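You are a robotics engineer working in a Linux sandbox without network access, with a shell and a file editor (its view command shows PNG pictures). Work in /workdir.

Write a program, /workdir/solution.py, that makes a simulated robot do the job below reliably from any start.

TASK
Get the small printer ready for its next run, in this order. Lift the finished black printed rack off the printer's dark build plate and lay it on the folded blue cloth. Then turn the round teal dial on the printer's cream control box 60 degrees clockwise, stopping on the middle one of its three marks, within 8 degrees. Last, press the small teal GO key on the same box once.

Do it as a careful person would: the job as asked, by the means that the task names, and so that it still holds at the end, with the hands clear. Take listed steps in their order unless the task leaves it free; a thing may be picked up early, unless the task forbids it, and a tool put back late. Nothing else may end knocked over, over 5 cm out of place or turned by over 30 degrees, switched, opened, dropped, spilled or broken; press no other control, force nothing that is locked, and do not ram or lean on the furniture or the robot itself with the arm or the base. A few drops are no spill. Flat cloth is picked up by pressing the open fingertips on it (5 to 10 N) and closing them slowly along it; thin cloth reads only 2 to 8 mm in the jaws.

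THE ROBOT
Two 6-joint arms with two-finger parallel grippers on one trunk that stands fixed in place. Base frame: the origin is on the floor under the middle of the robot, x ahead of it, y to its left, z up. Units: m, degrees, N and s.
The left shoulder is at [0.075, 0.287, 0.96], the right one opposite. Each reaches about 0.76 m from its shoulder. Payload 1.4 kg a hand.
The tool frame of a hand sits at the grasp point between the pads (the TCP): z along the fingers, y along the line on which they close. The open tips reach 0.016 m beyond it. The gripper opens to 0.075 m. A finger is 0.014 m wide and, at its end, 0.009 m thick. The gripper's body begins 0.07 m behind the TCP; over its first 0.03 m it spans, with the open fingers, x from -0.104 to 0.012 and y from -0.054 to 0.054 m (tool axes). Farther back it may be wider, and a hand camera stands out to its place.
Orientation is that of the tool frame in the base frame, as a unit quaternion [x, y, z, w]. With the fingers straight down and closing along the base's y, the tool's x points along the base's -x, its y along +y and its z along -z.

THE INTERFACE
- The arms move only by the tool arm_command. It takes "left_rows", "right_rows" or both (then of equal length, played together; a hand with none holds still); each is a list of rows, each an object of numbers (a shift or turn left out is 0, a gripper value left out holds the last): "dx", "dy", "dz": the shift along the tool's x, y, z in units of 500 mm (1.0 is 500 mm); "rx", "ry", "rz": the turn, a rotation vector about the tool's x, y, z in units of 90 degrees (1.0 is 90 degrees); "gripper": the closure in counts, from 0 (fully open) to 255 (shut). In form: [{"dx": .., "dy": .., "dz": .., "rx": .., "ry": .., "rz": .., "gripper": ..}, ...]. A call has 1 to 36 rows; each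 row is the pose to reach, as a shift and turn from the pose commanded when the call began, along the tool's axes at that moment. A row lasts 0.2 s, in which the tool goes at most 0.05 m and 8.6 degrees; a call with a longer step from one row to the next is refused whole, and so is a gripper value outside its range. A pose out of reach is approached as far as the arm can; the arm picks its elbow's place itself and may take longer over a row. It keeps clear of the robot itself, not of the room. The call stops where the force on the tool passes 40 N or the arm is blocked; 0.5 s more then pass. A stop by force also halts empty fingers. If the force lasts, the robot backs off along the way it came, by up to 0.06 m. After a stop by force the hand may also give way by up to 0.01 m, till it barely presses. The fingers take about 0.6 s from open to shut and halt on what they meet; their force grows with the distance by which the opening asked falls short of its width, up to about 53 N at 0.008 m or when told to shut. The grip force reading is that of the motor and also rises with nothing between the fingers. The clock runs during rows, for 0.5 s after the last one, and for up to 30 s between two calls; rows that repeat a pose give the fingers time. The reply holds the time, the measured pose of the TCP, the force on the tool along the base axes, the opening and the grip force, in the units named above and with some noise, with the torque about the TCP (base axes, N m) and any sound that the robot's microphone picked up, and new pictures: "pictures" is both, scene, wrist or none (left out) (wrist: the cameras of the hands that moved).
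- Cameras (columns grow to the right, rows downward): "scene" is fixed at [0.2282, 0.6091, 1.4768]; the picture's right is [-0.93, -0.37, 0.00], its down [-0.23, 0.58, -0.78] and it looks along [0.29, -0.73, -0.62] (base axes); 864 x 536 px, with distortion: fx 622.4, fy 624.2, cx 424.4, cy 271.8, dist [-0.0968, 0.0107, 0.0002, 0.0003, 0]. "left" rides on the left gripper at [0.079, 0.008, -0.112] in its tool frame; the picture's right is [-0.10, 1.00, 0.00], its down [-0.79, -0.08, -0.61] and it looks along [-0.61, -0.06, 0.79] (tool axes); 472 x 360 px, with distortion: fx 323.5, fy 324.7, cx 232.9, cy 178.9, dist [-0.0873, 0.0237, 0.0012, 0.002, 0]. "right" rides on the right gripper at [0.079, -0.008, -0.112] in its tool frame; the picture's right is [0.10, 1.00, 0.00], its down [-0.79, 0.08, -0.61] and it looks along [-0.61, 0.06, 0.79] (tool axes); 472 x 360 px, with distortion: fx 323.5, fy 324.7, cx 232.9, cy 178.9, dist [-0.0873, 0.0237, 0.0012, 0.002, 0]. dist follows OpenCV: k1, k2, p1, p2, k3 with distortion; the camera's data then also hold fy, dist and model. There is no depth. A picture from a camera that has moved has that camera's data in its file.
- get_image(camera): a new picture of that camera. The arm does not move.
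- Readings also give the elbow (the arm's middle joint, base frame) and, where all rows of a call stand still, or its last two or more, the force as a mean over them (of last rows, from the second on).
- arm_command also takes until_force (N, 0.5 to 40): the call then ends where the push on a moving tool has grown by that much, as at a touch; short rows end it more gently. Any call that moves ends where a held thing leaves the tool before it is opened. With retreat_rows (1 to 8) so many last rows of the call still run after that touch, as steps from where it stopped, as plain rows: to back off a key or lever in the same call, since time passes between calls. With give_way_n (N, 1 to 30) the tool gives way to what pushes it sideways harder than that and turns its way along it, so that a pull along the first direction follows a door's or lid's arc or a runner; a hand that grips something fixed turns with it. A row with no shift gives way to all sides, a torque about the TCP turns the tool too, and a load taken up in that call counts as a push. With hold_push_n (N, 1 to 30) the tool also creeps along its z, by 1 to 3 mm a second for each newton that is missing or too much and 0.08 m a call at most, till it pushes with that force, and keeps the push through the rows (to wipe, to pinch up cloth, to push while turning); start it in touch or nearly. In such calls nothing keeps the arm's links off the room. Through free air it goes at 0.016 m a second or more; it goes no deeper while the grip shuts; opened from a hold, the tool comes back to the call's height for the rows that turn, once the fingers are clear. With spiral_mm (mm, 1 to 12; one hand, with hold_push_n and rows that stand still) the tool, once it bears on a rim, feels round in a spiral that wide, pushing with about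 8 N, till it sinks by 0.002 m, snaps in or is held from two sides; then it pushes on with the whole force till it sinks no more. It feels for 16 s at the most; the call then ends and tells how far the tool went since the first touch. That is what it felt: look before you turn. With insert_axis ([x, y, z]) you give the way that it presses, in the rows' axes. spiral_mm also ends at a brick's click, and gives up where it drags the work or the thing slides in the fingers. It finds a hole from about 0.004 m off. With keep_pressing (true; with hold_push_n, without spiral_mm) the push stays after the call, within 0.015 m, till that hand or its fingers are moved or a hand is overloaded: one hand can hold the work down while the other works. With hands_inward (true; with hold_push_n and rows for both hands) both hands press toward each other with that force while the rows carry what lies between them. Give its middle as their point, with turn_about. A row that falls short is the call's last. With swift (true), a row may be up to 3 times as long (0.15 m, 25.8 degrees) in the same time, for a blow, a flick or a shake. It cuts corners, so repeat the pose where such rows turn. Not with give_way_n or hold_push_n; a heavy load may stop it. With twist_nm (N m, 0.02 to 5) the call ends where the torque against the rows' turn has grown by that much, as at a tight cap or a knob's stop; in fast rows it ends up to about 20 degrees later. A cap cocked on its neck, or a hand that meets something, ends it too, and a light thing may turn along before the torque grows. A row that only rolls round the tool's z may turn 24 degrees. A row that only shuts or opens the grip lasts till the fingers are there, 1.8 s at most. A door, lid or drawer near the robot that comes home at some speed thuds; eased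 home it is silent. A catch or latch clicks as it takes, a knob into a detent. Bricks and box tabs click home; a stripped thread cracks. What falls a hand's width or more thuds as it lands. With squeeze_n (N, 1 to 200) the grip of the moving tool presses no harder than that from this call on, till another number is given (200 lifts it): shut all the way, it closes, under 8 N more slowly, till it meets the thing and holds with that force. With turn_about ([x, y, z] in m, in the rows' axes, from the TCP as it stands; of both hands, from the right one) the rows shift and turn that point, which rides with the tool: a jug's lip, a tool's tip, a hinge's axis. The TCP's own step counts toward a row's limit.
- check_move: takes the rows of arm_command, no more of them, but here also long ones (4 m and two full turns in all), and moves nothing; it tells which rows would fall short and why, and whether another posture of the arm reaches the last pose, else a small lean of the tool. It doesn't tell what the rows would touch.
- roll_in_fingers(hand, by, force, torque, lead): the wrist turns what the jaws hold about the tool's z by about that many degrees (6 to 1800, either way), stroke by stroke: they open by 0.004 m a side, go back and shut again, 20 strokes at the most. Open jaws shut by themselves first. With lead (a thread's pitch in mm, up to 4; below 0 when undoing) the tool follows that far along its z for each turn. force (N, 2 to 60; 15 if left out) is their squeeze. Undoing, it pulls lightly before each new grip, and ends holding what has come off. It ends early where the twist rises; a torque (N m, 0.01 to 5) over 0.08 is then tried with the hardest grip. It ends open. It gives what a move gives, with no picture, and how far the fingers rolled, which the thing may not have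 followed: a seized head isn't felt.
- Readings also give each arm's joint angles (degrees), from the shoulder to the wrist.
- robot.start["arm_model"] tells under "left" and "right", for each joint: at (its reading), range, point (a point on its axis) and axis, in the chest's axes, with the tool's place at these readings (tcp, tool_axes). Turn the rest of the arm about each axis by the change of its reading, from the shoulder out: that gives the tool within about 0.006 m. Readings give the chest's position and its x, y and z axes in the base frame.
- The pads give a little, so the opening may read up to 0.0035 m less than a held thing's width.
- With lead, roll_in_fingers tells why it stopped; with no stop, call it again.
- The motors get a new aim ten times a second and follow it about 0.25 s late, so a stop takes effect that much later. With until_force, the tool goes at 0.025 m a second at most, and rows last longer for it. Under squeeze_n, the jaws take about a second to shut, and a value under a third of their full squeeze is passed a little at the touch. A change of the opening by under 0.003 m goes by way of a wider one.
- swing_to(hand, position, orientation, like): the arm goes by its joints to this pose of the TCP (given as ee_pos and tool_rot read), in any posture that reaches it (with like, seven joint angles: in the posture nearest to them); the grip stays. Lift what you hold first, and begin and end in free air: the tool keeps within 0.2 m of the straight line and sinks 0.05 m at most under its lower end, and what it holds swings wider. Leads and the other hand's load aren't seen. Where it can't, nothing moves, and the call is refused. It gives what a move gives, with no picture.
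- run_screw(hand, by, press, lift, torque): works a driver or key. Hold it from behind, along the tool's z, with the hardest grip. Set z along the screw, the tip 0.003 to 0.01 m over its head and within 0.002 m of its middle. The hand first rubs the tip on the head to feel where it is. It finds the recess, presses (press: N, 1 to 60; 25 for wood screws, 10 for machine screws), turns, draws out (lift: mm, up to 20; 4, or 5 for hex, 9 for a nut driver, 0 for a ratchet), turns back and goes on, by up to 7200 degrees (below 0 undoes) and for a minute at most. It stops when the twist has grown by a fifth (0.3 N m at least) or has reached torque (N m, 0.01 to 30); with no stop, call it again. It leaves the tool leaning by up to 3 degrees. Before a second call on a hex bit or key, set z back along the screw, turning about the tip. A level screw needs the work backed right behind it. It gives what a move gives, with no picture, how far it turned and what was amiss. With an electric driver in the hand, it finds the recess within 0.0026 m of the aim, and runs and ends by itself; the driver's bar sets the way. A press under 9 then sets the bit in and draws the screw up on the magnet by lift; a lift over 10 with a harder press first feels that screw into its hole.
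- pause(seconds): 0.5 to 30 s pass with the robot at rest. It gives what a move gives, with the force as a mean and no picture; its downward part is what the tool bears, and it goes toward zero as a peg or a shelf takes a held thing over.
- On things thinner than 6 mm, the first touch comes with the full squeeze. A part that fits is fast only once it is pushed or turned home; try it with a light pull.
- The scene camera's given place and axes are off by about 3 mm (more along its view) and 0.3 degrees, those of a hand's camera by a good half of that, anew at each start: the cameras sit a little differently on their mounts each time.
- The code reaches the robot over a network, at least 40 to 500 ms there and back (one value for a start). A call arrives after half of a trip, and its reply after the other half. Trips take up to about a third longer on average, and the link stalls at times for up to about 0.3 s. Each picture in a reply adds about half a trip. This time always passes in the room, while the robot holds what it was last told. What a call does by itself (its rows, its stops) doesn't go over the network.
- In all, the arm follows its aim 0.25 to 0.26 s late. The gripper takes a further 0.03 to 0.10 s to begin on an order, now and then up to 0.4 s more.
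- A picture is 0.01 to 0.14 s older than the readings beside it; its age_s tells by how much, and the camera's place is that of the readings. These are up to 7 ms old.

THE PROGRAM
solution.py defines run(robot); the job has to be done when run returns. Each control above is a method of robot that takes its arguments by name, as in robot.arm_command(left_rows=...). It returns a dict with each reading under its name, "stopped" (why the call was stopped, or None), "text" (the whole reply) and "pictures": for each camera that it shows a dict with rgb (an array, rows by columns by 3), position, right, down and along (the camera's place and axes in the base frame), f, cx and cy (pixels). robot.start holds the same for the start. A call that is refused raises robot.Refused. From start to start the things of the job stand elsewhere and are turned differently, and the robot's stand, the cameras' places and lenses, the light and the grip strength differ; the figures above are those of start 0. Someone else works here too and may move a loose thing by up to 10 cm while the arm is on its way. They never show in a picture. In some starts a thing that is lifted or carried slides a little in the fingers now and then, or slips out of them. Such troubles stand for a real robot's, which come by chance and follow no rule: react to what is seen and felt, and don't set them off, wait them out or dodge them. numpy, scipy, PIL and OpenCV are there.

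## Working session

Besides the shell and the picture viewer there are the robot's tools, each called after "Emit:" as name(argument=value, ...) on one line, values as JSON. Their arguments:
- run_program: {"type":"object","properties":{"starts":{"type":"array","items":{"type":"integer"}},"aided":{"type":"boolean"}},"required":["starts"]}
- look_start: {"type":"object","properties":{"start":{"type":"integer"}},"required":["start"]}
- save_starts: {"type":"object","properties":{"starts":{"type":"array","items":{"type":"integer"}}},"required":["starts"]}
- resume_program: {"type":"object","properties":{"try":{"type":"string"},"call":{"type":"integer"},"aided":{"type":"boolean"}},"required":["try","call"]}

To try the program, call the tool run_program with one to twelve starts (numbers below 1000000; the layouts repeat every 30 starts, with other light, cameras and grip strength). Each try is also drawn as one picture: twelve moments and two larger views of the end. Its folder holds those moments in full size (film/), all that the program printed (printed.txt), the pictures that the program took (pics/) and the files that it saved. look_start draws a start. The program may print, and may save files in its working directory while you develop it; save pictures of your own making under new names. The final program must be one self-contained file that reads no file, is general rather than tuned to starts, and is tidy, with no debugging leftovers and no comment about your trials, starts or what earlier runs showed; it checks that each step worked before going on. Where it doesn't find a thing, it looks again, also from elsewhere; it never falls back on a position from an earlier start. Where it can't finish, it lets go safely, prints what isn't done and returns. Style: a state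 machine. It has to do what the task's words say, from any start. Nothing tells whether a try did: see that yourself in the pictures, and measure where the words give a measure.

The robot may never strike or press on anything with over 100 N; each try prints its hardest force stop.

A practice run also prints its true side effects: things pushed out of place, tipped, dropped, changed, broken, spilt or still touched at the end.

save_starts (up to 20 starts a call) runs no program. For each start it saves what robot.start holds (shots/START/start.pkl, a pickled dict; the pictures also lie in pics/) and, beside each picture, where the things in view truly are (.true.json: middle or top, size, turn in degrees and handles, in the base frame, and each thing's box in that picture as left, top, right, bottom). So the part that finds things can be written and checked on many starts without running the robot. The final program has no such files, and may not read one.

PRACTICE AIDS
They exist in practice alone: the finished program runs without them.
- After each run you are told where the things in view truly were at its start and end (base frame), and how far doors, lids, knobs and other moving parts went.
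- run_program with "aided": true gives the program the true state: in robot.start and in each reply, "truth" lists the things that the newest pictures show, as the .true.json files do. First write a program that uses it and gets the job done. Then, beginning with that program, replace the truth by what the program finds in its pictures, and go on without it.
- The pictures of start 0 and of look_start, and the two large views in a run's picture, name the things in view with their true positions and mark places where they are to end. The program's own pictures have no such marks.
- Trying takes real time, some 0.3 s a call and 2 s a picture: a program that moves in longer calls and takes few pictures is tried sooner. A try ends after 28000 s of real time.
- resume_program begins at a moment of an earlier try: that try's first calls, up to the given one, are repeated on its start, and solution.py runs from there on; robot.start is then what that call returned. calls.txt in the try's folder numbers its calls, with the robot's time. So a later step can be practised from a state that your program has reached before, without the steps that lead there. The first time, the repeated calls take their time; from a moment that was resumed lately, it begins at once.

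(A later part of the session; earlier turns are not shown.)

Emit:
run_program(starts=[2503,2565,2596,2627,2720,2751,2782,2844,2875])

```text
start 2503: the program ran to its end; ended at 314 s after 146 calls; force stops 0; side effects: none; picture: runs/062_start2503/film.png
truly, at the start (base frame, m): printed tool rack middle [0.657, -0.186, 0.86], turned -43.0 degrees; folded cleaning cloth middle [0.355, 0.064, 0.77], turned -154.0 degrees; small printer dial middle [0.499, -0.053, 0.803], turned to 0.0 degrees (shut 0.0, open 120.0); go key middle [0.527, -0.094, 0.794], slid to -0.0 (shut 0.0, open 0.002); usb stick middle [0.332, 0.354, 0.764], turned -25.0 degrees; brass nozzle middle [0.383, 0.404, 0.769], turned -45.0 degrees; nozzle dish middle [0.392, 0.414, 0.767], turned 45.0 degrees; brass nozzle middle [0.4, 0.421, 0.769], turned -45.0 degrees; crimson pla spool middle [0.52, 0.308, 0.81], turned -25.0 degrees; printed enclosure middle [0.315, 0.484, 0.771], turned -45.0 degrees; art brush middle [0.175, 0.501, 0.765], turned -43.0 degrees; printed sensor case middle [0.438, 0.488, 0.768], turned -54.0 degrees; dryer dial middle [0.334, 0.563, 0.784], turned to 0.0 degrees (shut 0.0, open 120.0); small printer type key middle [0.549, -0.074, 0.805], slid to -0.0 (shut 0.0, open 0.002); marker pen middle [0.18, 0.534, 0.769], turned -48.0 degrees; printed plaque middle [0.231, 0.564, 0.767], turned -45.0 degrees
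truly, at the end (base frame, m): printed tool rack middle [0.361, 0.063, 0.79], turned 72.0 degrees; folded cleaning cloth middle [0.355, 0.064, 0.77], turned -154.0 degrees; small printer dial middle [0.499, -0.053, 0.803], turned to 58.8 degrees (shut 0.0, open 120.0); go key middle [0.527, -0.094, 0.794], slid to -0.0 (shut 0.0, open 0.002); art brush middle [0.175, 0.501, 0.765], turned -43.0 degrees; marker pen middle [0.18, 0.534, 0.769], turned -48.0 degrees; printed enclosure middle [0.315, 0.484, 0.771], turned -45.0 degrees; printed plaque middle [0.231, 0.564, 0.767], turned -45.0 degrees; dryer dial middle [0.334, 0.563, 0.784], turned to 0.0 degrees (shut 0.0, open 120.0); dryer start key middle [0.294, 0.612, 0.786], slid to -0.0 (shut 0.0, open 0.002); usb stick middle [0.332, 0.354, 0.764], turned -25.0 degrees; brass nozzle middle [0.383, 0.404, 0.769], turned -45.0 degrees; brass nozzle middle [0.4, 0.421, 0.769], turned -45.0 degrees; nozzle dish middle [0.392, 0.414, 0.767], turned 45.0 degrees; filler tin middle [0.163, 0.636, 0.771], turned -45.0 degrees; filler tin lid middle [0.094, 0.61, 0.762], turned -20.0 degrees
truly, parts that move: small printer dial turns from 0 (shut) to 120 (open) degrees: 0 at the start, 0 to 59.1 on the way, 58.8 at the end; go key slides from 0 (shut) to 2 (open) mm: -0 at the start, -0 to 2 on the way, -0 at the end; dryer dial turns from 0 (shut) to 120 (open) degrees: 0 at the start, 0 to 0 on the way, 0 at the end; small printer type key slides from 0 (shut) to 2 (open) mm: -0 at the start, -0 to -0 on the way, -0 at the end; dryer start key slides from 0 (shut) to 2 (open) mm: -0 at the start, -0 to -0 on the way, -0 at the end; small printer head slides from -15 (shut) to 210 (open) mm: 0 at the start, 0 to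 0 on the way, 0 at the end; small printer bed slides from 0 (shut) to 170 (open) mm: 0 at the start, 0 to 0.2 on the way, 0.2 at the end; small printer beam slides from -80 (shut) to 80 (open) mm: 0 at the start, 0 to 0 on the way, 0 at the end
lay_rack: the right arm was stopped: stopped in row 21 (right hand): the held thing left the tool; the commanded pose is now the measured one
The printer is ready.

start 2565: the program ran to its end; ended at 166 s after 106 calls; force stops 0; side effects: none; picture: runs/062_start2565/film.png
truly, at the start (base frame, m): printed tool rack middle [0.79, -0.099, 0.86], turned 45.0 degrees; folded cleaning cloth middle [0.38, 0.168, 0.77], turned 43.0 degrees; small printer dial middle [0.606, -0.018, 0.803], turned to 0.0 degrees (shut 0.0, open 120.0); go key middle [0.633, -0.059, 0.794], slid to -0.0 (shut 0.0, open 0.002); usb stick middle [0.438, 0.389, 0.764], turned -25.0 degrees; brass nozzle middle [0.489, 0.44, 0.769], turned -45.0 degrees; art brush middle [0.281, 0.536, 0.765], turned -43.0 degrees; printed enclosure middle [0.421, 0.52, 0.771], turned -45.0 degrees; nozzle dish middle [0.499, 0.449, 0.767], turned 45.0 degrees; brass nozzle middle [0.506, 0.457, 0.769], turned -45.0 degrees; marker pen middle [0.286, 0.569, 0.769], turned -48.0 degrees; crimson pla spool middle [0.626, 0.343, 0.81], turned -25.0 degrees; printed plaque middle [0.337, 0.599, 0.767], turned -45.0 degrees; dryer dial middle [0.44, 0.598, 0.784], turned to 0.0 degrees (shut 0.0, open 120.0); printed sensor case middle [0.544, 0.523, 0.768], turned -54.0 degrees; small printer type key middle [0.655, -0.039, 0.805], slid to -0.0 (shut 0.0, open 0.002)
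truly, at the end (base frame, m): printed tool rack middle [0.386, 0.164, 0.79], turned 92.0 degrees; folded cleaning cloth middle [0.38, 0.168, 0.77], turned 43.0 degrees; small printer dial middle [0.606, -0.018, 0.803], turned to 59.4 degrees (shut 0.0, open 120.0); go key middle [0.633, -0.059, 0.794], slid to -0.0 (shut 0.0, open 0.002); art brush middle [0.281, 0.536, 0.765], turned -43.0 degrees; marker pen middle [0.286, 0.569, 0.769], turned -48.0 degrees; printed plaque middle [0.337, 0.599, 0.767], turned -45.0 degrees; filler tin lid middle [0.2, 0.646, 0.762], turned -20.0 degrees; printed enclosure middle [0.421, 0.52, 0.771], turned -45.0 degrees; filler tin middle [0.269, 0.672, 0.771], turned -45.0 degrees; usb stick middle [0.438, 0.389, 0.764], turned -25.0 degrees; bench scale tare button middle [0.144, 0.703, 0.779], slid to -0.0 (shut 0.0, open 0.002); dryer dial middle [0.44, 0.598, 0.784], turned to 0.0 degrees (shut 0.0, open 120.0); brass nozzle middle [0.489, 0.44, 0.769], turned -45.0 degrees; nozzle dish middle [0.499, 0.449, 0.767], turned 45.0 degrees; brass nozzle middle [0.506, 0.457, 0.769], turned -45.0 degrees
truly, parts that move: small printer dial turns from 0 (shut) to 120 (open) degrees: 0 at the start, 0 to 59.5 on the way, 59.4 at the end; go key slides from 0 (shut) to 2 (open) mm: -0 at the start, -0 to 2 on the way, -0 at the end; dryer dial turns from 0 (shut) to 120 (open) degrees: 0 at the start, 0 to 0 on the way, 0 at the end; small printer type key slides from 0 (shut) to 2 (open) mm: -0 at the start, -0 to -0 on the way, -0 at the end; bench scale tare button slides from 0 (shut) to 2 (open) mm: -0 at the start, -0 to -0 on the way, -0 at the end; small printer bed slides from 0 (shut) to 170 (open) mm: 0 at the start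, 0 to 0 on the way, 0 at the end; small printer head slides from -15 (shut) to 210 (open) mm: 0 at the start, 0 to 0 on the way, 0 at the end; small printer power switch turns from -12 (shut) to 12 (open) degrees: 12 at the start, 12 to 12 on the way, 12 at the end
The printer is ready.

start 2596: the program ran to its end; ended at 391 s after 179 calls; force stops 0; side effects: none; picture: runs/062_start2596/film.png
truly, at the start (base frame, m): printed tool rack middle [0.716, -0.114, 0.86], turned 141.0 degrees; folded cleaning cloth middle [0.362, 0.214, 0.77], turned -179.0 degrees; small printer dial middle [0.57, 0.017, 0.803], turned to 0.0 degrees (shut 0.0, open 120.0); go key middle [0.597, -0.023, 0.794], slid to -0.0 (shut 0.0, open 0.002); small printer type key middle [0.62, -0.004, 0.805], slid to -0.0 (shut 0.0, open 0.002); small printer feed tube middle [0.691, 0.157, 1.117]
truly, at the end (base frame, m): printed tool rack middle [0.378, 0.205, 0.79], turned -143.0 degrees; folded cleaning cloth middle [0.362, 0.214, 0.77], turned -179.0 degrees; small printer dial middle [0.57, 0.017, 0.803], turned to 59.2 degrees (shut 0.0, open 120.0); go key middle [0.597, -0.023, 0.794], slid to -0.0 (shut 0.0, open 0.002)
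truly, parts that move: small printer dial turns from 0 (shut) to 120 (open) degrees: 0 at the start, 0 to 59.3 on the way, 59.2 at the end; go key slides from 0 (shut) to 2 (open) mm: -0 at the start, -0 to 2 on the way, -0 at the end; small printer type key slides from 0 (shut) to 2 (open) mm: -0 at the start, -0 to -0 on the way, -0 at the end; small printer bed slides from 0 (shut) to 170 (open) mm: 0 at the start, 0 to 0.5 on the way, 0.5 at the end; small printer power switch turns from -12 (shut) to 12 (open) degrees: 12 at the start, 12 to 12 on the way, 12 at the end; small printer head slides from -15 (shut) to 210 (open) mm: 0 at the start, 0 to 0 on the way, 0 at the end; small printer beam slides from -80 (shut) to 80 (open) mm: 0 at the start, 0 to 0 on the way, 0 at the end; dryer dial turns from 0 (shut) to 120 (open) degrees: 0 at the start, 0 to 0 on the way, 0 at the end
pick_rack: the rack is no longer where it was
The printer is ready.

start 2627: the program ran to its end; ended at 267 s after 144 calls; force stops 0; side effects: none; picture: runs/062_start2627/film.png
truly, at the start (base frame, m): printed tool rack middle [0.689, -0.229, 0.86], turned 132.0 degrees; folded cleaning cloth middle [0.365, 0.041, 0.77], turned -160.0 degrees; small printer dial middle [0.5, -0.053, 0.803], turned to 0.0 degrees (shut 0.0, open 120.0); go key middle [0.527, -0.094, 0.794], slid to -0.0 (shut 0.0, open 0.002); usb stick middle [0.332, 0.354, 0.764], turned -25.0 degrees; brass nozzle middle [0.383, 0.405, 0.769], turned -45.0 degrees; nozzle dish middle [0.392, 0.414, 0.767], turned 45.0 degrees; brass nozzle middle [0.4, 0.422, 0.769], turned -45.0 degrees; crimson pla spool middle [0.52, 0.308, 0.81], turned -25.0 degrees; printed enclosure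 middle [0.314, 0.484, 0.771], turned -45.0 degrees; art brush middle [0.175, 0.501, 0.765], turned -43.0 degrees; printed sensor case middle [0.438, 0.488, 0.768], turned -54.0 degrees; dryer dial middle [0.334, 0.563, 0.784], turned to 0.0 degrees (shut 0.0, open 120.0); small printer type key middle [0.549, -0.074, 0.805], slid to -0.0 (shut 0.0, open 0.002); marker pen middle [0.18, 0.534, 0.769], turned -48.0 degrees; printed plaque middle [0.231, 0.564, 0.767], turned -45.0 degrees
truly, at the end (base frame, m): printed tool rack middle [0.377, 0.052, 0.79], turned -115.0 degrees; folded cleaning cloth middle [0.365, 0.041, 0.77], turned -160.0 degrees; small printer dial middle [0.5, -0.053, 0.803], turned to 58.6 degrees (shut 0.0, open 120.0); go key middle [0.527, -0.094, 0.794], slid to -0.0 (shut 0.0, open 0.002); art brush middle [0.175, 0.501, 0.765], turned -43.0 degrees; printed enclosure middle [0.314, 0.484, 0.771], turned -45.0 degrees; marker pen middle [0.18, 0.534, 0.769], turned -48.0 degrees; printed plaque middle [0.231, 0.564, 0.767], turned -45.0 degrees; dryer dial middle [0.334, 0.563, 0.784], turned to 0.0 degrees (shut 0.0, open 120.0); dryer start key middle [0.294, 0.612, 0.786], slid to -0.0 (shut 0.0, open 0.002); usb stick middle [0.332, 0.354, 0.764], turned -25.0 degrees; brass nozzle middle [0.383, 0.405, 0.769], turned -45.0 degrees; brass nozzle middle [0.4, 0.422, 0.769], turned -45.0 degrees; nozzle dish middle [0.392, 0.414, 0.767], turned 45.0 degrees; filler tin middle [0.162, 0.636, 0.771], turned -45.0 degrees; filler tin lid middle [0.094, 0.61, 0.762], turned -20.0 degrees
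truly, parts that move: small printer dial turns from 0 (shut) to 120 (open) degrees: 0 at the start, 0 to 58.6 on the way, 58.6 at the end; go key slides from 0 (shut) to 2 (open) mm: -0 at the start, -0 to 2 on the way, -0 at the end; dryer dial turns from 0 (shut) to 120 (open) degrees: 0 at the start, 0 to 0 on the way, 0 at the end; small printer type key slides from 0 (shut) to 2 (open) mm: -0 at the start, -0 to -0 on the way, -0 at the end; dryer start key slides from 0 (shut) to 2 (open) mm: -0 at the start, -0 to -0 on the way, -0 at the end; small printer head slides from -15 (shut) to 210 (open) mm: 0 at the start, 0 to 0 on the way, 0 at the end; small printer bed slides from 0 (shut) to 170 (open) mm: 0 at the start, 0 to 0.4 on the way, 0.4 at the end; small printer power switch turns from -12 (shut) to 12 (open) degrees: 12 at the start, 12 to 12 on the way, 12 at the end
pick_rack: the rack is no longer where it was
The printer is ready.

start 2720: the program ran to its end; ended at 206 s after 116 calls; force stops 0; side effects: none; picture: runs/062_start2720/film.png
truly, at the start (base frame, m): printed tool rack middle [0.719, -0.028, 0.86], turned 45.0 degrees; folded cleaning cloth middle [0.406, 0.168, 0.77], turned 145.0 degrees; small printer dial middle [0.535, 0.053, 0.803], turned to 0.0 degrees (shut 0.0, open 120.0); go key middle [0.562, 0.012, 0.794], slid to -0.0 (shut 0.0, open 0.002); small printer feed tube middle [0.655, 0.193, 1.117]; small printer type key middle [0.585, 0.032, 0.805], slid to -0.0 (shut 0.0, open 0.002); usb stick middle [0.368, 0.46, 0.764], turned -25.0 degrees; crimson pla spool middle [0.555, 0.414, 0.81], turned -25.0 degrees; small printer power switch middle [0.7, 0.222, 0.85], turned to 12.0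 degrees (shut -12.0, open 12.0)
truly, at the end (base frame, m): printed tool rack middle [0.405, 0.164, 0.79], turned 12.0 degrees; folded cleaning cloth middle [0.406, 0.168, 0.77], turned 145.0 degrees; small printer dial middle [0.535, 0.053, 0.803], turned to 58.4 degrees (shut 0.0, open 120.0); go key middle [0.562, 0.012, 0.794], slid to -0.0 (shut 0.0, open 0.002); art brush middle [0.211, 0.607, 0.765], turned -43.0 degrees; usb stick middle [0.368, 0.46, 0.764], turned -25.0 degrees; printed enclosure middle [0.35, 0.59, 0.771], turned -45.0 degrees; marker pen middle [0.216, 0.64, 0.769], turned -48.0 degrees; nozzle dish middle [0.428, 0.52, 0.767], turned 45.0 degrees; printed plaque middle [0.267, 0.67, 0.767], turned -45.0 degrees; dryer dial middle [0.369, 0.669, 0.784], turned to 0.0 degrees (shut 0.0, open 120.0); dryer start key middle [0.33, 0.718, 0.786], slid to -0.0 (shut 0.0, open 0.002); filler tin lid middle [0.129, 0.716, 0.762], turned -20.0 degrees; filler tin middle [0.198, 0.742, 0.771], turned -45.0 degrees; printed sensor case middle [0.474, 0.594, 0.768], turned -54.0 degrees; crimson pla spool middle [0.555, 0.414, 0.81], turned -25.0 degrees
truly, parts that move: small printer dial turns from 0 (shut) to 120 (open) degrees: 0 at the start, 0 to 58.4 on the way, 58.4 at the end; go key slides from 0 (shut) to 2 (open) mm: -0 at the start, -0 to 2 on the way, -0 at the end; small printer type key slides from 0 (shut) to 2 (open) mm: -0 at the start, -0 to -0 on the way, -0 at the end; small printer power switch turns from -12 (shut) to 12 (open) degrees: 12 at the start, 12 to 12 on the way, 12 at the end; dryer dial turns from 0 (shut) to 120 (open) degrees: 0 at the start, 0 to 0 on the way, 0 at the end; dryer start key slides from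 0 (shut) to 2 (open) mm: -0 at the start, -0 to -0 on the way, -0 at the end; bench scale tare button slides from 0 (shut) to 2 (open) mm: -0 at the start, -0 to -0 on the way, -0 at the end; small printer bed slides from 0 (shut) to 170 (open) mm: 0 at the start, 0 to 0 on the way, 0 at the end
The printer is ready.

start 2751: the program ran to its end; ended at 190 s after 104 calls; force stops 0; side effects: none; picture: runs/062_start2751/film.png
truly, at the start (base frame, m): printed tool rack middle [0.719, -0.169, 0.86], turned 45.0 degrees; folded cleaning cloth middle [0.443, 0.036, 0.77], turned -152.0 degrees; small printer dial middle [0.535, -0.089, 0.803], turned to 0.0 degrees (shut 0.0, open 120.0); go key middle [0.562, -0.129, 0.794], slid to -0.0 (shut 0.0, open 0.002); usb stick middle [0.368, 0.318, 0.764], turned -25.0 degrees; brass nozzle middle [0.418, 0.369, 0.769], turned -45.0 degrees; printed enclosure middle [0.35, 0.449, 0.771], turned -45.0 degrees; nozzle dish middle [0.428, 0.378, 0.767], turned 45.0 degrees; brass nozzle middle [0.435, 0.386, 0.769], turned -45.0 degrees; art brush middle [0.211, 0.465, 0.765], turned -43.0 degrees; crimson pla spool middle [0.555, 0.272, 0.81], turned -25.0 degrees; marker pen middle [0.215, 0.499, 0.769], turned -48.0 degrees; dryer dial middle [0.369, 0.528, 0.784], turned to 0.0 degrees (shut 0.0, open 120.0); printed sensor case middle [0.474, 0.453, 0.768], turned -54.0 degrees; printed plaque middle [0.266, 0.528, 0.767], turned -45.0 degrees; dryer start key middle [0.329, 0.577, 0.786], slid to -0.0 (shut 0.0, open 0.002)
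truly, at the end (base frame, m): printed tool rack middle [0.451, 0.039, 0.79], turned 68.0 degrees; folded cleaning cloth middle [0.443, 0.036, 0.77], turned -152.0 degrees; small printer dial middle [0.535, -0.089, 0.803], turned to 59.0 degrees (shut 0.0, open 120.0); go key middle [0.562, -0.129, 0.794], slid to -0.0 (shut 0.0, open 0.002); marker pen middle [0.215, 0.499, 0.769], turned -48.0 degrees; art brush middle [0.211, 0.465, 0.765], turned -43.0 degrees; printed plaque middle [0.266, 0.528, 0.767], turned -45.0 degrees; printed enclosure middle [0.35, 0.449, 0.771], turned -45.0 degrees; dryer start key middle [0.329, 0.577, 0.786], slid to -0.0 (shut 0.0, open 0.002); dryer dial middle [0.369, 0.528, 0.784], turned to 0.0 degrees (shut 0.0, open 120.0); filler tin middle [0.198, 0.601, 0.771], turned -45.0 degrees; filler tin lid middle [0.129, 0.575, 0.762], turned -20.0 degrees; usb stick middle [0.368, 0.318, 0.764], turned -25.0 degrees; dryer lid middle [0.407, 0.676, 0.884], turned to -0.0 degrees (shut 0.0, open 95.0); brass nozzle middle [0.418, 0.369, 0.769], turned -45.0 degrees; bench scale tare button middle [0.073, 0.632, 0.779], slid to -0.0 (shut 0.0, open 0.002)
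truly, parts that move: small printer dial turns from 0 (shut) to 120 (open) degrees: 0 at the start, 0 to 59.1 on the way, 59 at the end; go key slides from 0 (shut) to 2 (open) mm: -0 at the start, -0 to 2 on the way, -0 at the end; dryer dial turns from 0 (shut) to 120 (open) degrees: 0 at the start, 0 to 0 on the way, 0 at the end; dryer start key slides from 0 (shut) to 2 (open) mm: -0 at the start, -0 to -0 on the way, -0 at the end; dryer lid turns from 0 (shut) to 95 (open) degrees: -0 at the start, -0 to -0 on the way, -0 at the end; bench scale tare button slides from 0 (shut) to 2 (open) mm: -0 at the start, -0 to -0 on the way, -0 at the end; small printer type key slides from 0 (shut) to 2 (open) mm: -0 at the start, -0 to -0 on the way, -0 at the end; small printer bed slides from 0 (shut) to 170 (open) mm: 0 at the start, 0 to 0 on the way, 0 at the end
The printer is ready.

start 2782: the program ran to its end; ended at 198 s after 106 calls; force stops 0; side effects: none; picture: runs/062_start2782/film.png
truly, at the start (base frame, m): printed tool rack middle [0.719, -0.098, 0.86], turned 45.0 degrees; folded cleaning cloth middle [0.427, 0.078, 0.77], turned 24.0 degrees; small printer dial middle [0.535, -0.018, 0.803], turned to 0.0 degrees (shut 0.0, open 120.0); go key middle [0.562, -0.059, 0.794], slid to -0.0 (shut 0.0, open 0.002); usb stick middle [0.368, 0.389, 0.764], turned -25.0 degrees; small printer feed tube middle [0.655, 0.122, 1.117]; small printer type key middle [0.585, -0.039, 0.805], slid to -0.0 (shut 0.0, open 0.002); crimson pla spool middle [0.555, 0.343, 0.81], turned -25.0 degrees
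truly, at the end (base frame, m): printed tool rack middle [0.432, 0.086, 0.79], turned 70.0 degrees; folded cleaning cloth middle [0.427, 0.078, 0.77], turned 24.0 degrees; small printer dial middle [0.535, -0.018, 0.803], turned to 59.3 degrees (shut 0.0, open 120.0); go key middle [0.562, -0.059, 0.794], slid to -0.0 (shut 0.0, open 0.002); art brush middle [0.211, 0.536, 0.765], turned -43.0 degrees; marker pen middle [0.215, 0.569, 0.769], turned -48.0 degrees; printed enclosure middle [0.35, 0.52, 0.771], turned -45.0 degrees; printed plaque middle [0.266, 0.599, 0.767], turned -45.0 degrees; usb stick middle [0.368, 0.389, 0.764], turned -25.0 degrees; dryer dial middle [0.369, 0.598, 0.784], turned to 0.0 degrees (shut 0.0, open 120.0); brass nozzle middle [0.418, 0.44, 0.769], turned -45.0 degrees; dryer start key middle [0.329, 0.648, 0.786], slid to -0.0 (shut 0.0, open 0.002); nozzle dish middle [0.428, 0.449, 0.767], turned 45.0 degrees; filler tin middle [0.198, 0.672, 0.771], turned -45.0 degrees; filler tin lid middle [0.129, 0.646, 0.762], turned -20.0 degrees; printed sensor case middle [0.474, 0.523, 0.768], turned -54.0 degrees
truly, parts that move: small printer dial turns from 0 (shut) to 120 (open) degrees: 0 at the start, 0 to 59.3 on the way, 59.3 at the end; go key slides from 0 (shut) to 2 (open) mm: -0 at the start, -0 to 2 on the way, -0 at the end; small printer type key slides from 0 (shut) to 2 (open) mm: -0 at the start, -0 to -0 on the way, -0 at the end; dryer dial turns from 0 (shut) to 120 (open) degrees: 0 at the start, 0 to 0 on the way, 0 at the end; dryer start key slides from 0 (shut) to 2 (open) mm: -0 at the start, -0 to -0 on the way, -0 at the end; small printer head slides from -15 (shut) to 210 (open) mm: 0 at the start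, 0 to 0 on the way, 0 at the end; small printer power switch turns from -12 (shut) to 12 (open) degrees: 12 at the start, 12 to 12 on the way, 12 at the end; small printer bed slides from 0 (shut) to 170 (open) mm: 0 at the start, 0 to 0 on the way, 0 at the end
The printer is ready.

start 2844: the program ran to its end; ended at 179 s after 108 calls; force stops 0; side effects: none; picture: runs/062_start2844/film.png
truly, at the start (base frame, m): printed tool rack middle [0.719, -0.028, 0.86], turned 45.0 degrees; folded cleaning cloth middle [0.31, 0.284, 0.77], turned 19.0 degrees; small printer dial middle [0.535, 0.053, 0.803], turned to 0.0 degrees (shut 0.0, open 120.0); go key middle [0.562, 0.012, 0.794], slid to -0.0 (shut 0.0, open 0.002); usb stick middle [0.368, 0.46, 0.764], turned -25.0 degrees; small printer feed tube middle [0.655, 0.193, 1.117]; small printer type key middle [0.585, 0.032, 0.805], slid to -0.0 (shut 0.0, open 0.002); crimson pla spool middle [0.555, 0.414, 0.81], turned -25.0 degrees; brass nozzle middle [0.419, 0.511, 0.769], turned -45.0 degrees; small printer bed middle [0.752, -0.035, 0.837], slid to 0.0 (shut 0.0, open 0.17); slate build plate middle [0.756, -0.037, 0.849], turned -45.0 degrees; nozzle dish middle [0.428, 0.52, 0.767], turned 45.0 degrees
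truly, at the end (base frame, m): printed tool rack middle [0.313, 0.285, 0.79], turned 67.0 degrees; folded cleaning cloth middle [0.31, 0.284, 0.77], turned 19.0 degrees; small printer dial middle [0.535, 0.053, 0.803], turned to 58.7 degrees (shut 0.0, open 120.0); go key middle [0.562, 0.012, 0.794], slid to -0.0 (shut 0.0, open 0.002); usb stick middle [0.368, 0.46, 0.764], turned -25.0 degrees; art brush middle [0.211, 0.607, 0.765], turned -43.0 degrees; printed enclosure middle [0.35, 0.59, 0.771], turned -45.0 degrees; marker pen middle [0.216, 0.64, 0.769], turned -48.0 degrees; brass nozzle middle [0.419, 0.511, 0.769], turned -45.0 degrees; nozzle dish middle [0.428, 0.52, 0.767], turned 45.0 degrees; printed plaque middle [0.267, 0.67, 0.767], turned -45.0 degrees; dryer dial middle [0.369, 0.669, 0.784], turned to 0.0 degrees (shut 0.0, open 120.0); dryer start key middle [0.33, 0.718, 0.786], slid to -0.0 (shut 0.0, open 0.002); filler tin lid middle [0.129, 0.716, 0.762], turned -20.0 degrees; filler tin middle [0.198, 0.742, 0.771], turned -45.0 degrees; printed sensor case middle [0.474, 0.594, 0.768], turned -54.0 degrees
truly, parts that move: small printer dial turns from 0 (shut) to 120 (open) degrees: 0 at the start, 0 to 58.7 on the way, 58.7 at the end; go key slides from 0 (shut) to 2 (open) mm: -0 at the start, -0 to 2 on the way, -0 at the end; small printer type key slides from 0 (shut) to 2 (open) mm: -0 at the start, -0 to -0 on the way, -0 at the end; small printer bed slides from 0 (shut) to 170 (open) mm: 0 at the start, 0 to 0 on the way, 0 at the end; dryer dial turns from 0 (shut) to 120 (open) degrees: 0 at the start, 0 to 0 on the way, 0 at the end; dryer start key slides from 0 (shut) to 2 (open) mm: -0 at the start, -0 to -0 on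 the way, -0 at the end; small printer power switch turns from -12 (shut) to 12 (open) degrees: 12 at the start, 12 to 12 on the way, 12 at the end; small printer head slides from -15 (shut) to 210 (open) mm: 0 at the start, 0 to 0 on the way, 0 at the end
The printer is ready.

start 2875: the program ran to its end; ended at 196 s after 107 calls; force stops 0; side effects: none; picture: runs/062_start2875/film.png
truly, at the start (base frame, m): printed tool rack middle [0.709, -0.18, 0.86], turned -36.0 degrees; folded cleaning cloth middle [0.418, 0.098, 0.77], turned -87.0 degrees; small printer dial middle [0.535, -0.018, 0.803], turned to 0.0 degrees (shut 0.0, open 120.0); go key middle [0.562, -0.059, 0.794], slid to -0.0 (shut 0.0, open 0.002); small printer feed tube middle [0.655, 0.122, 1.117]; usb stick middle [0.368, 0.389, 0.764], turned -25.0 degrees; small printer type key middle [0.585, -0.039, 0.805], slid to -0.0 (shut 0.0, open 0.002); crimson pla spool middle [0.555, 0.343, 0.81], turned -25.0 degrees
truly, at the end (base frame, m): printed tool rack middle [0.421, 0.107, 0.79], turned 46.0 degrees; folded cleaning cloth middle [0.418, 0.098, 0.77], turned -87.0 degrees; small printer dial middle [0.535, -0.018, 0.803], turned to 60.4 degrees (shut 0.0, open 120.0); go key middle [0.562, -0.059, 0.794], slid to -0.0 (shut 0.0, open 0.002); art brush middle [0.211, 0.536, 0.765], turned -43.0 degrees; marker pen middle [0.215, 0.569, 0.769], turned -48.0 degrees; printed enclosure middle [0.35, 0.52, 0.771], turned -45.0 degrees; printed plaque middle [0.266, 0.599, 0.767], turned -45.0 degrees; usb stick middle [0.368, 0.389, 0.764], turned -25.0 degrees; dryer dial middle [0.369, 0.598, 0.784], turned to 0.0 degrees (shut 0.0, open 120.0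); dryer start key middle [0.329, 0.648, 0.786], slid to -0.0 (shut 0.0, open 0.002); nozzle dish middle [0.428, 0.449, 0.767], turned 45.0 degrees; filler tin lid middle [0.129, 0.646, 0.762], turned -20.0 degrees; filler tin middle [0.198, 0.672, 0.771], turned -45.0 degrees; printed sensor case middle [0.474, 0.523, 0.768], turned -54.0 degrees; dryer lid middle [0.407, 0.747, 0.884], turned to -0.0 degrees (shut 0.0, open 95.0)
truly, parts that move: small printer dial turns from 0 (shut) to 120 (open) degrees: 0 at the start, 0 to 60.4 on the way, 60.4 at the end; go key slides from 0 (shut) to 2 (open) mm: -0 at the start, -0 to 2 on the way, -0 at the end; small printer type key slides from 0 (shut) to 2 (open) mm: -0 at the start, -0 to -0 on the way, -0 at the end; dryer dial turns from 0 (shut) to 120 (open) degrees: 0 at the start, 0 to 0 on the way, 0 at the end; dryer start key slides from 0 (shut) to 2 (open) mm: -0 at the start, -0 to -0 on the way, -0 at the end; dryer lid turns from 0 (shut) to 95 (open) degrees: -0 at the start, -0 to -0 on the way, -0 at the end; small printer head slides from -15 (shut) to 210 (open) mm: 0 at the start, 0 to 0 on the way, 0 at the end; small printer power switch turns from -12 (shut) to 12 (open) degrees: 12 at the start, 12 to 12 on the way, 12 at the end
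The printer is ready.
```

```bash
cd /workdir && cp dev/ends.png dev/ends_061.png && python dev/ends.py 062 && cp dev/ends.png dev/ends_062.png && cat dev/ends.py && for d in runs/062_*; do echo $d; cat $d/printed.txt; done
```

```text
import glob,sys
from PIL import Image, ImageDraw
runs=sorted(glob.glob(f'runs/{sys.argv[1]}_start*'))
M=Image.new('RGB',(3*(384+314),4*240))
for i,r in enumerate(runs):
    x,y=(i%3)*698,(i//3)*240
    M.paste(Image.open(sorted(glob.glob(r+'/film/*'))[-1]).convert('RGB').resize((384,240)) if 0 else Image.open(r+'/film.png').crop((960,400,1280,600)).resize((384,240)),(x,y))
    p=sorted(p for p in glob.glob(r+'/pics/*.png') if 'scene' not in p)[-1]
    M.paste(Image.open(p).convert('RGB').resize((314,240)),(x+384,y))
    ImageDraw.Draw(M).text((x+40,y+4),r.split('start')[1],fill=(255,255,0))
M.save('dev/ends.png')
runs/062_start2503
lay_rack: the right arm was stopped: stopped in row 21 (right hand): the held thing left the tool; the commanded pose is now the measured one
The printer is ready.
runs/062_start2565
The printer is ready.
runs/062_start2596
pick_rack: the rack is no longer where it was
The printer is ready.
runs/062_start2627
pick_rack: the rack is no longer where it was
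The printer is ready.
runs/062_start2720
The printer is ready.
runs/062_start2751
The printer is ready.
runs/062_start2782
The printer is ready.
runs/062_start2844
The printer is ready.
runs/062_start2875
The printer is ready.
```

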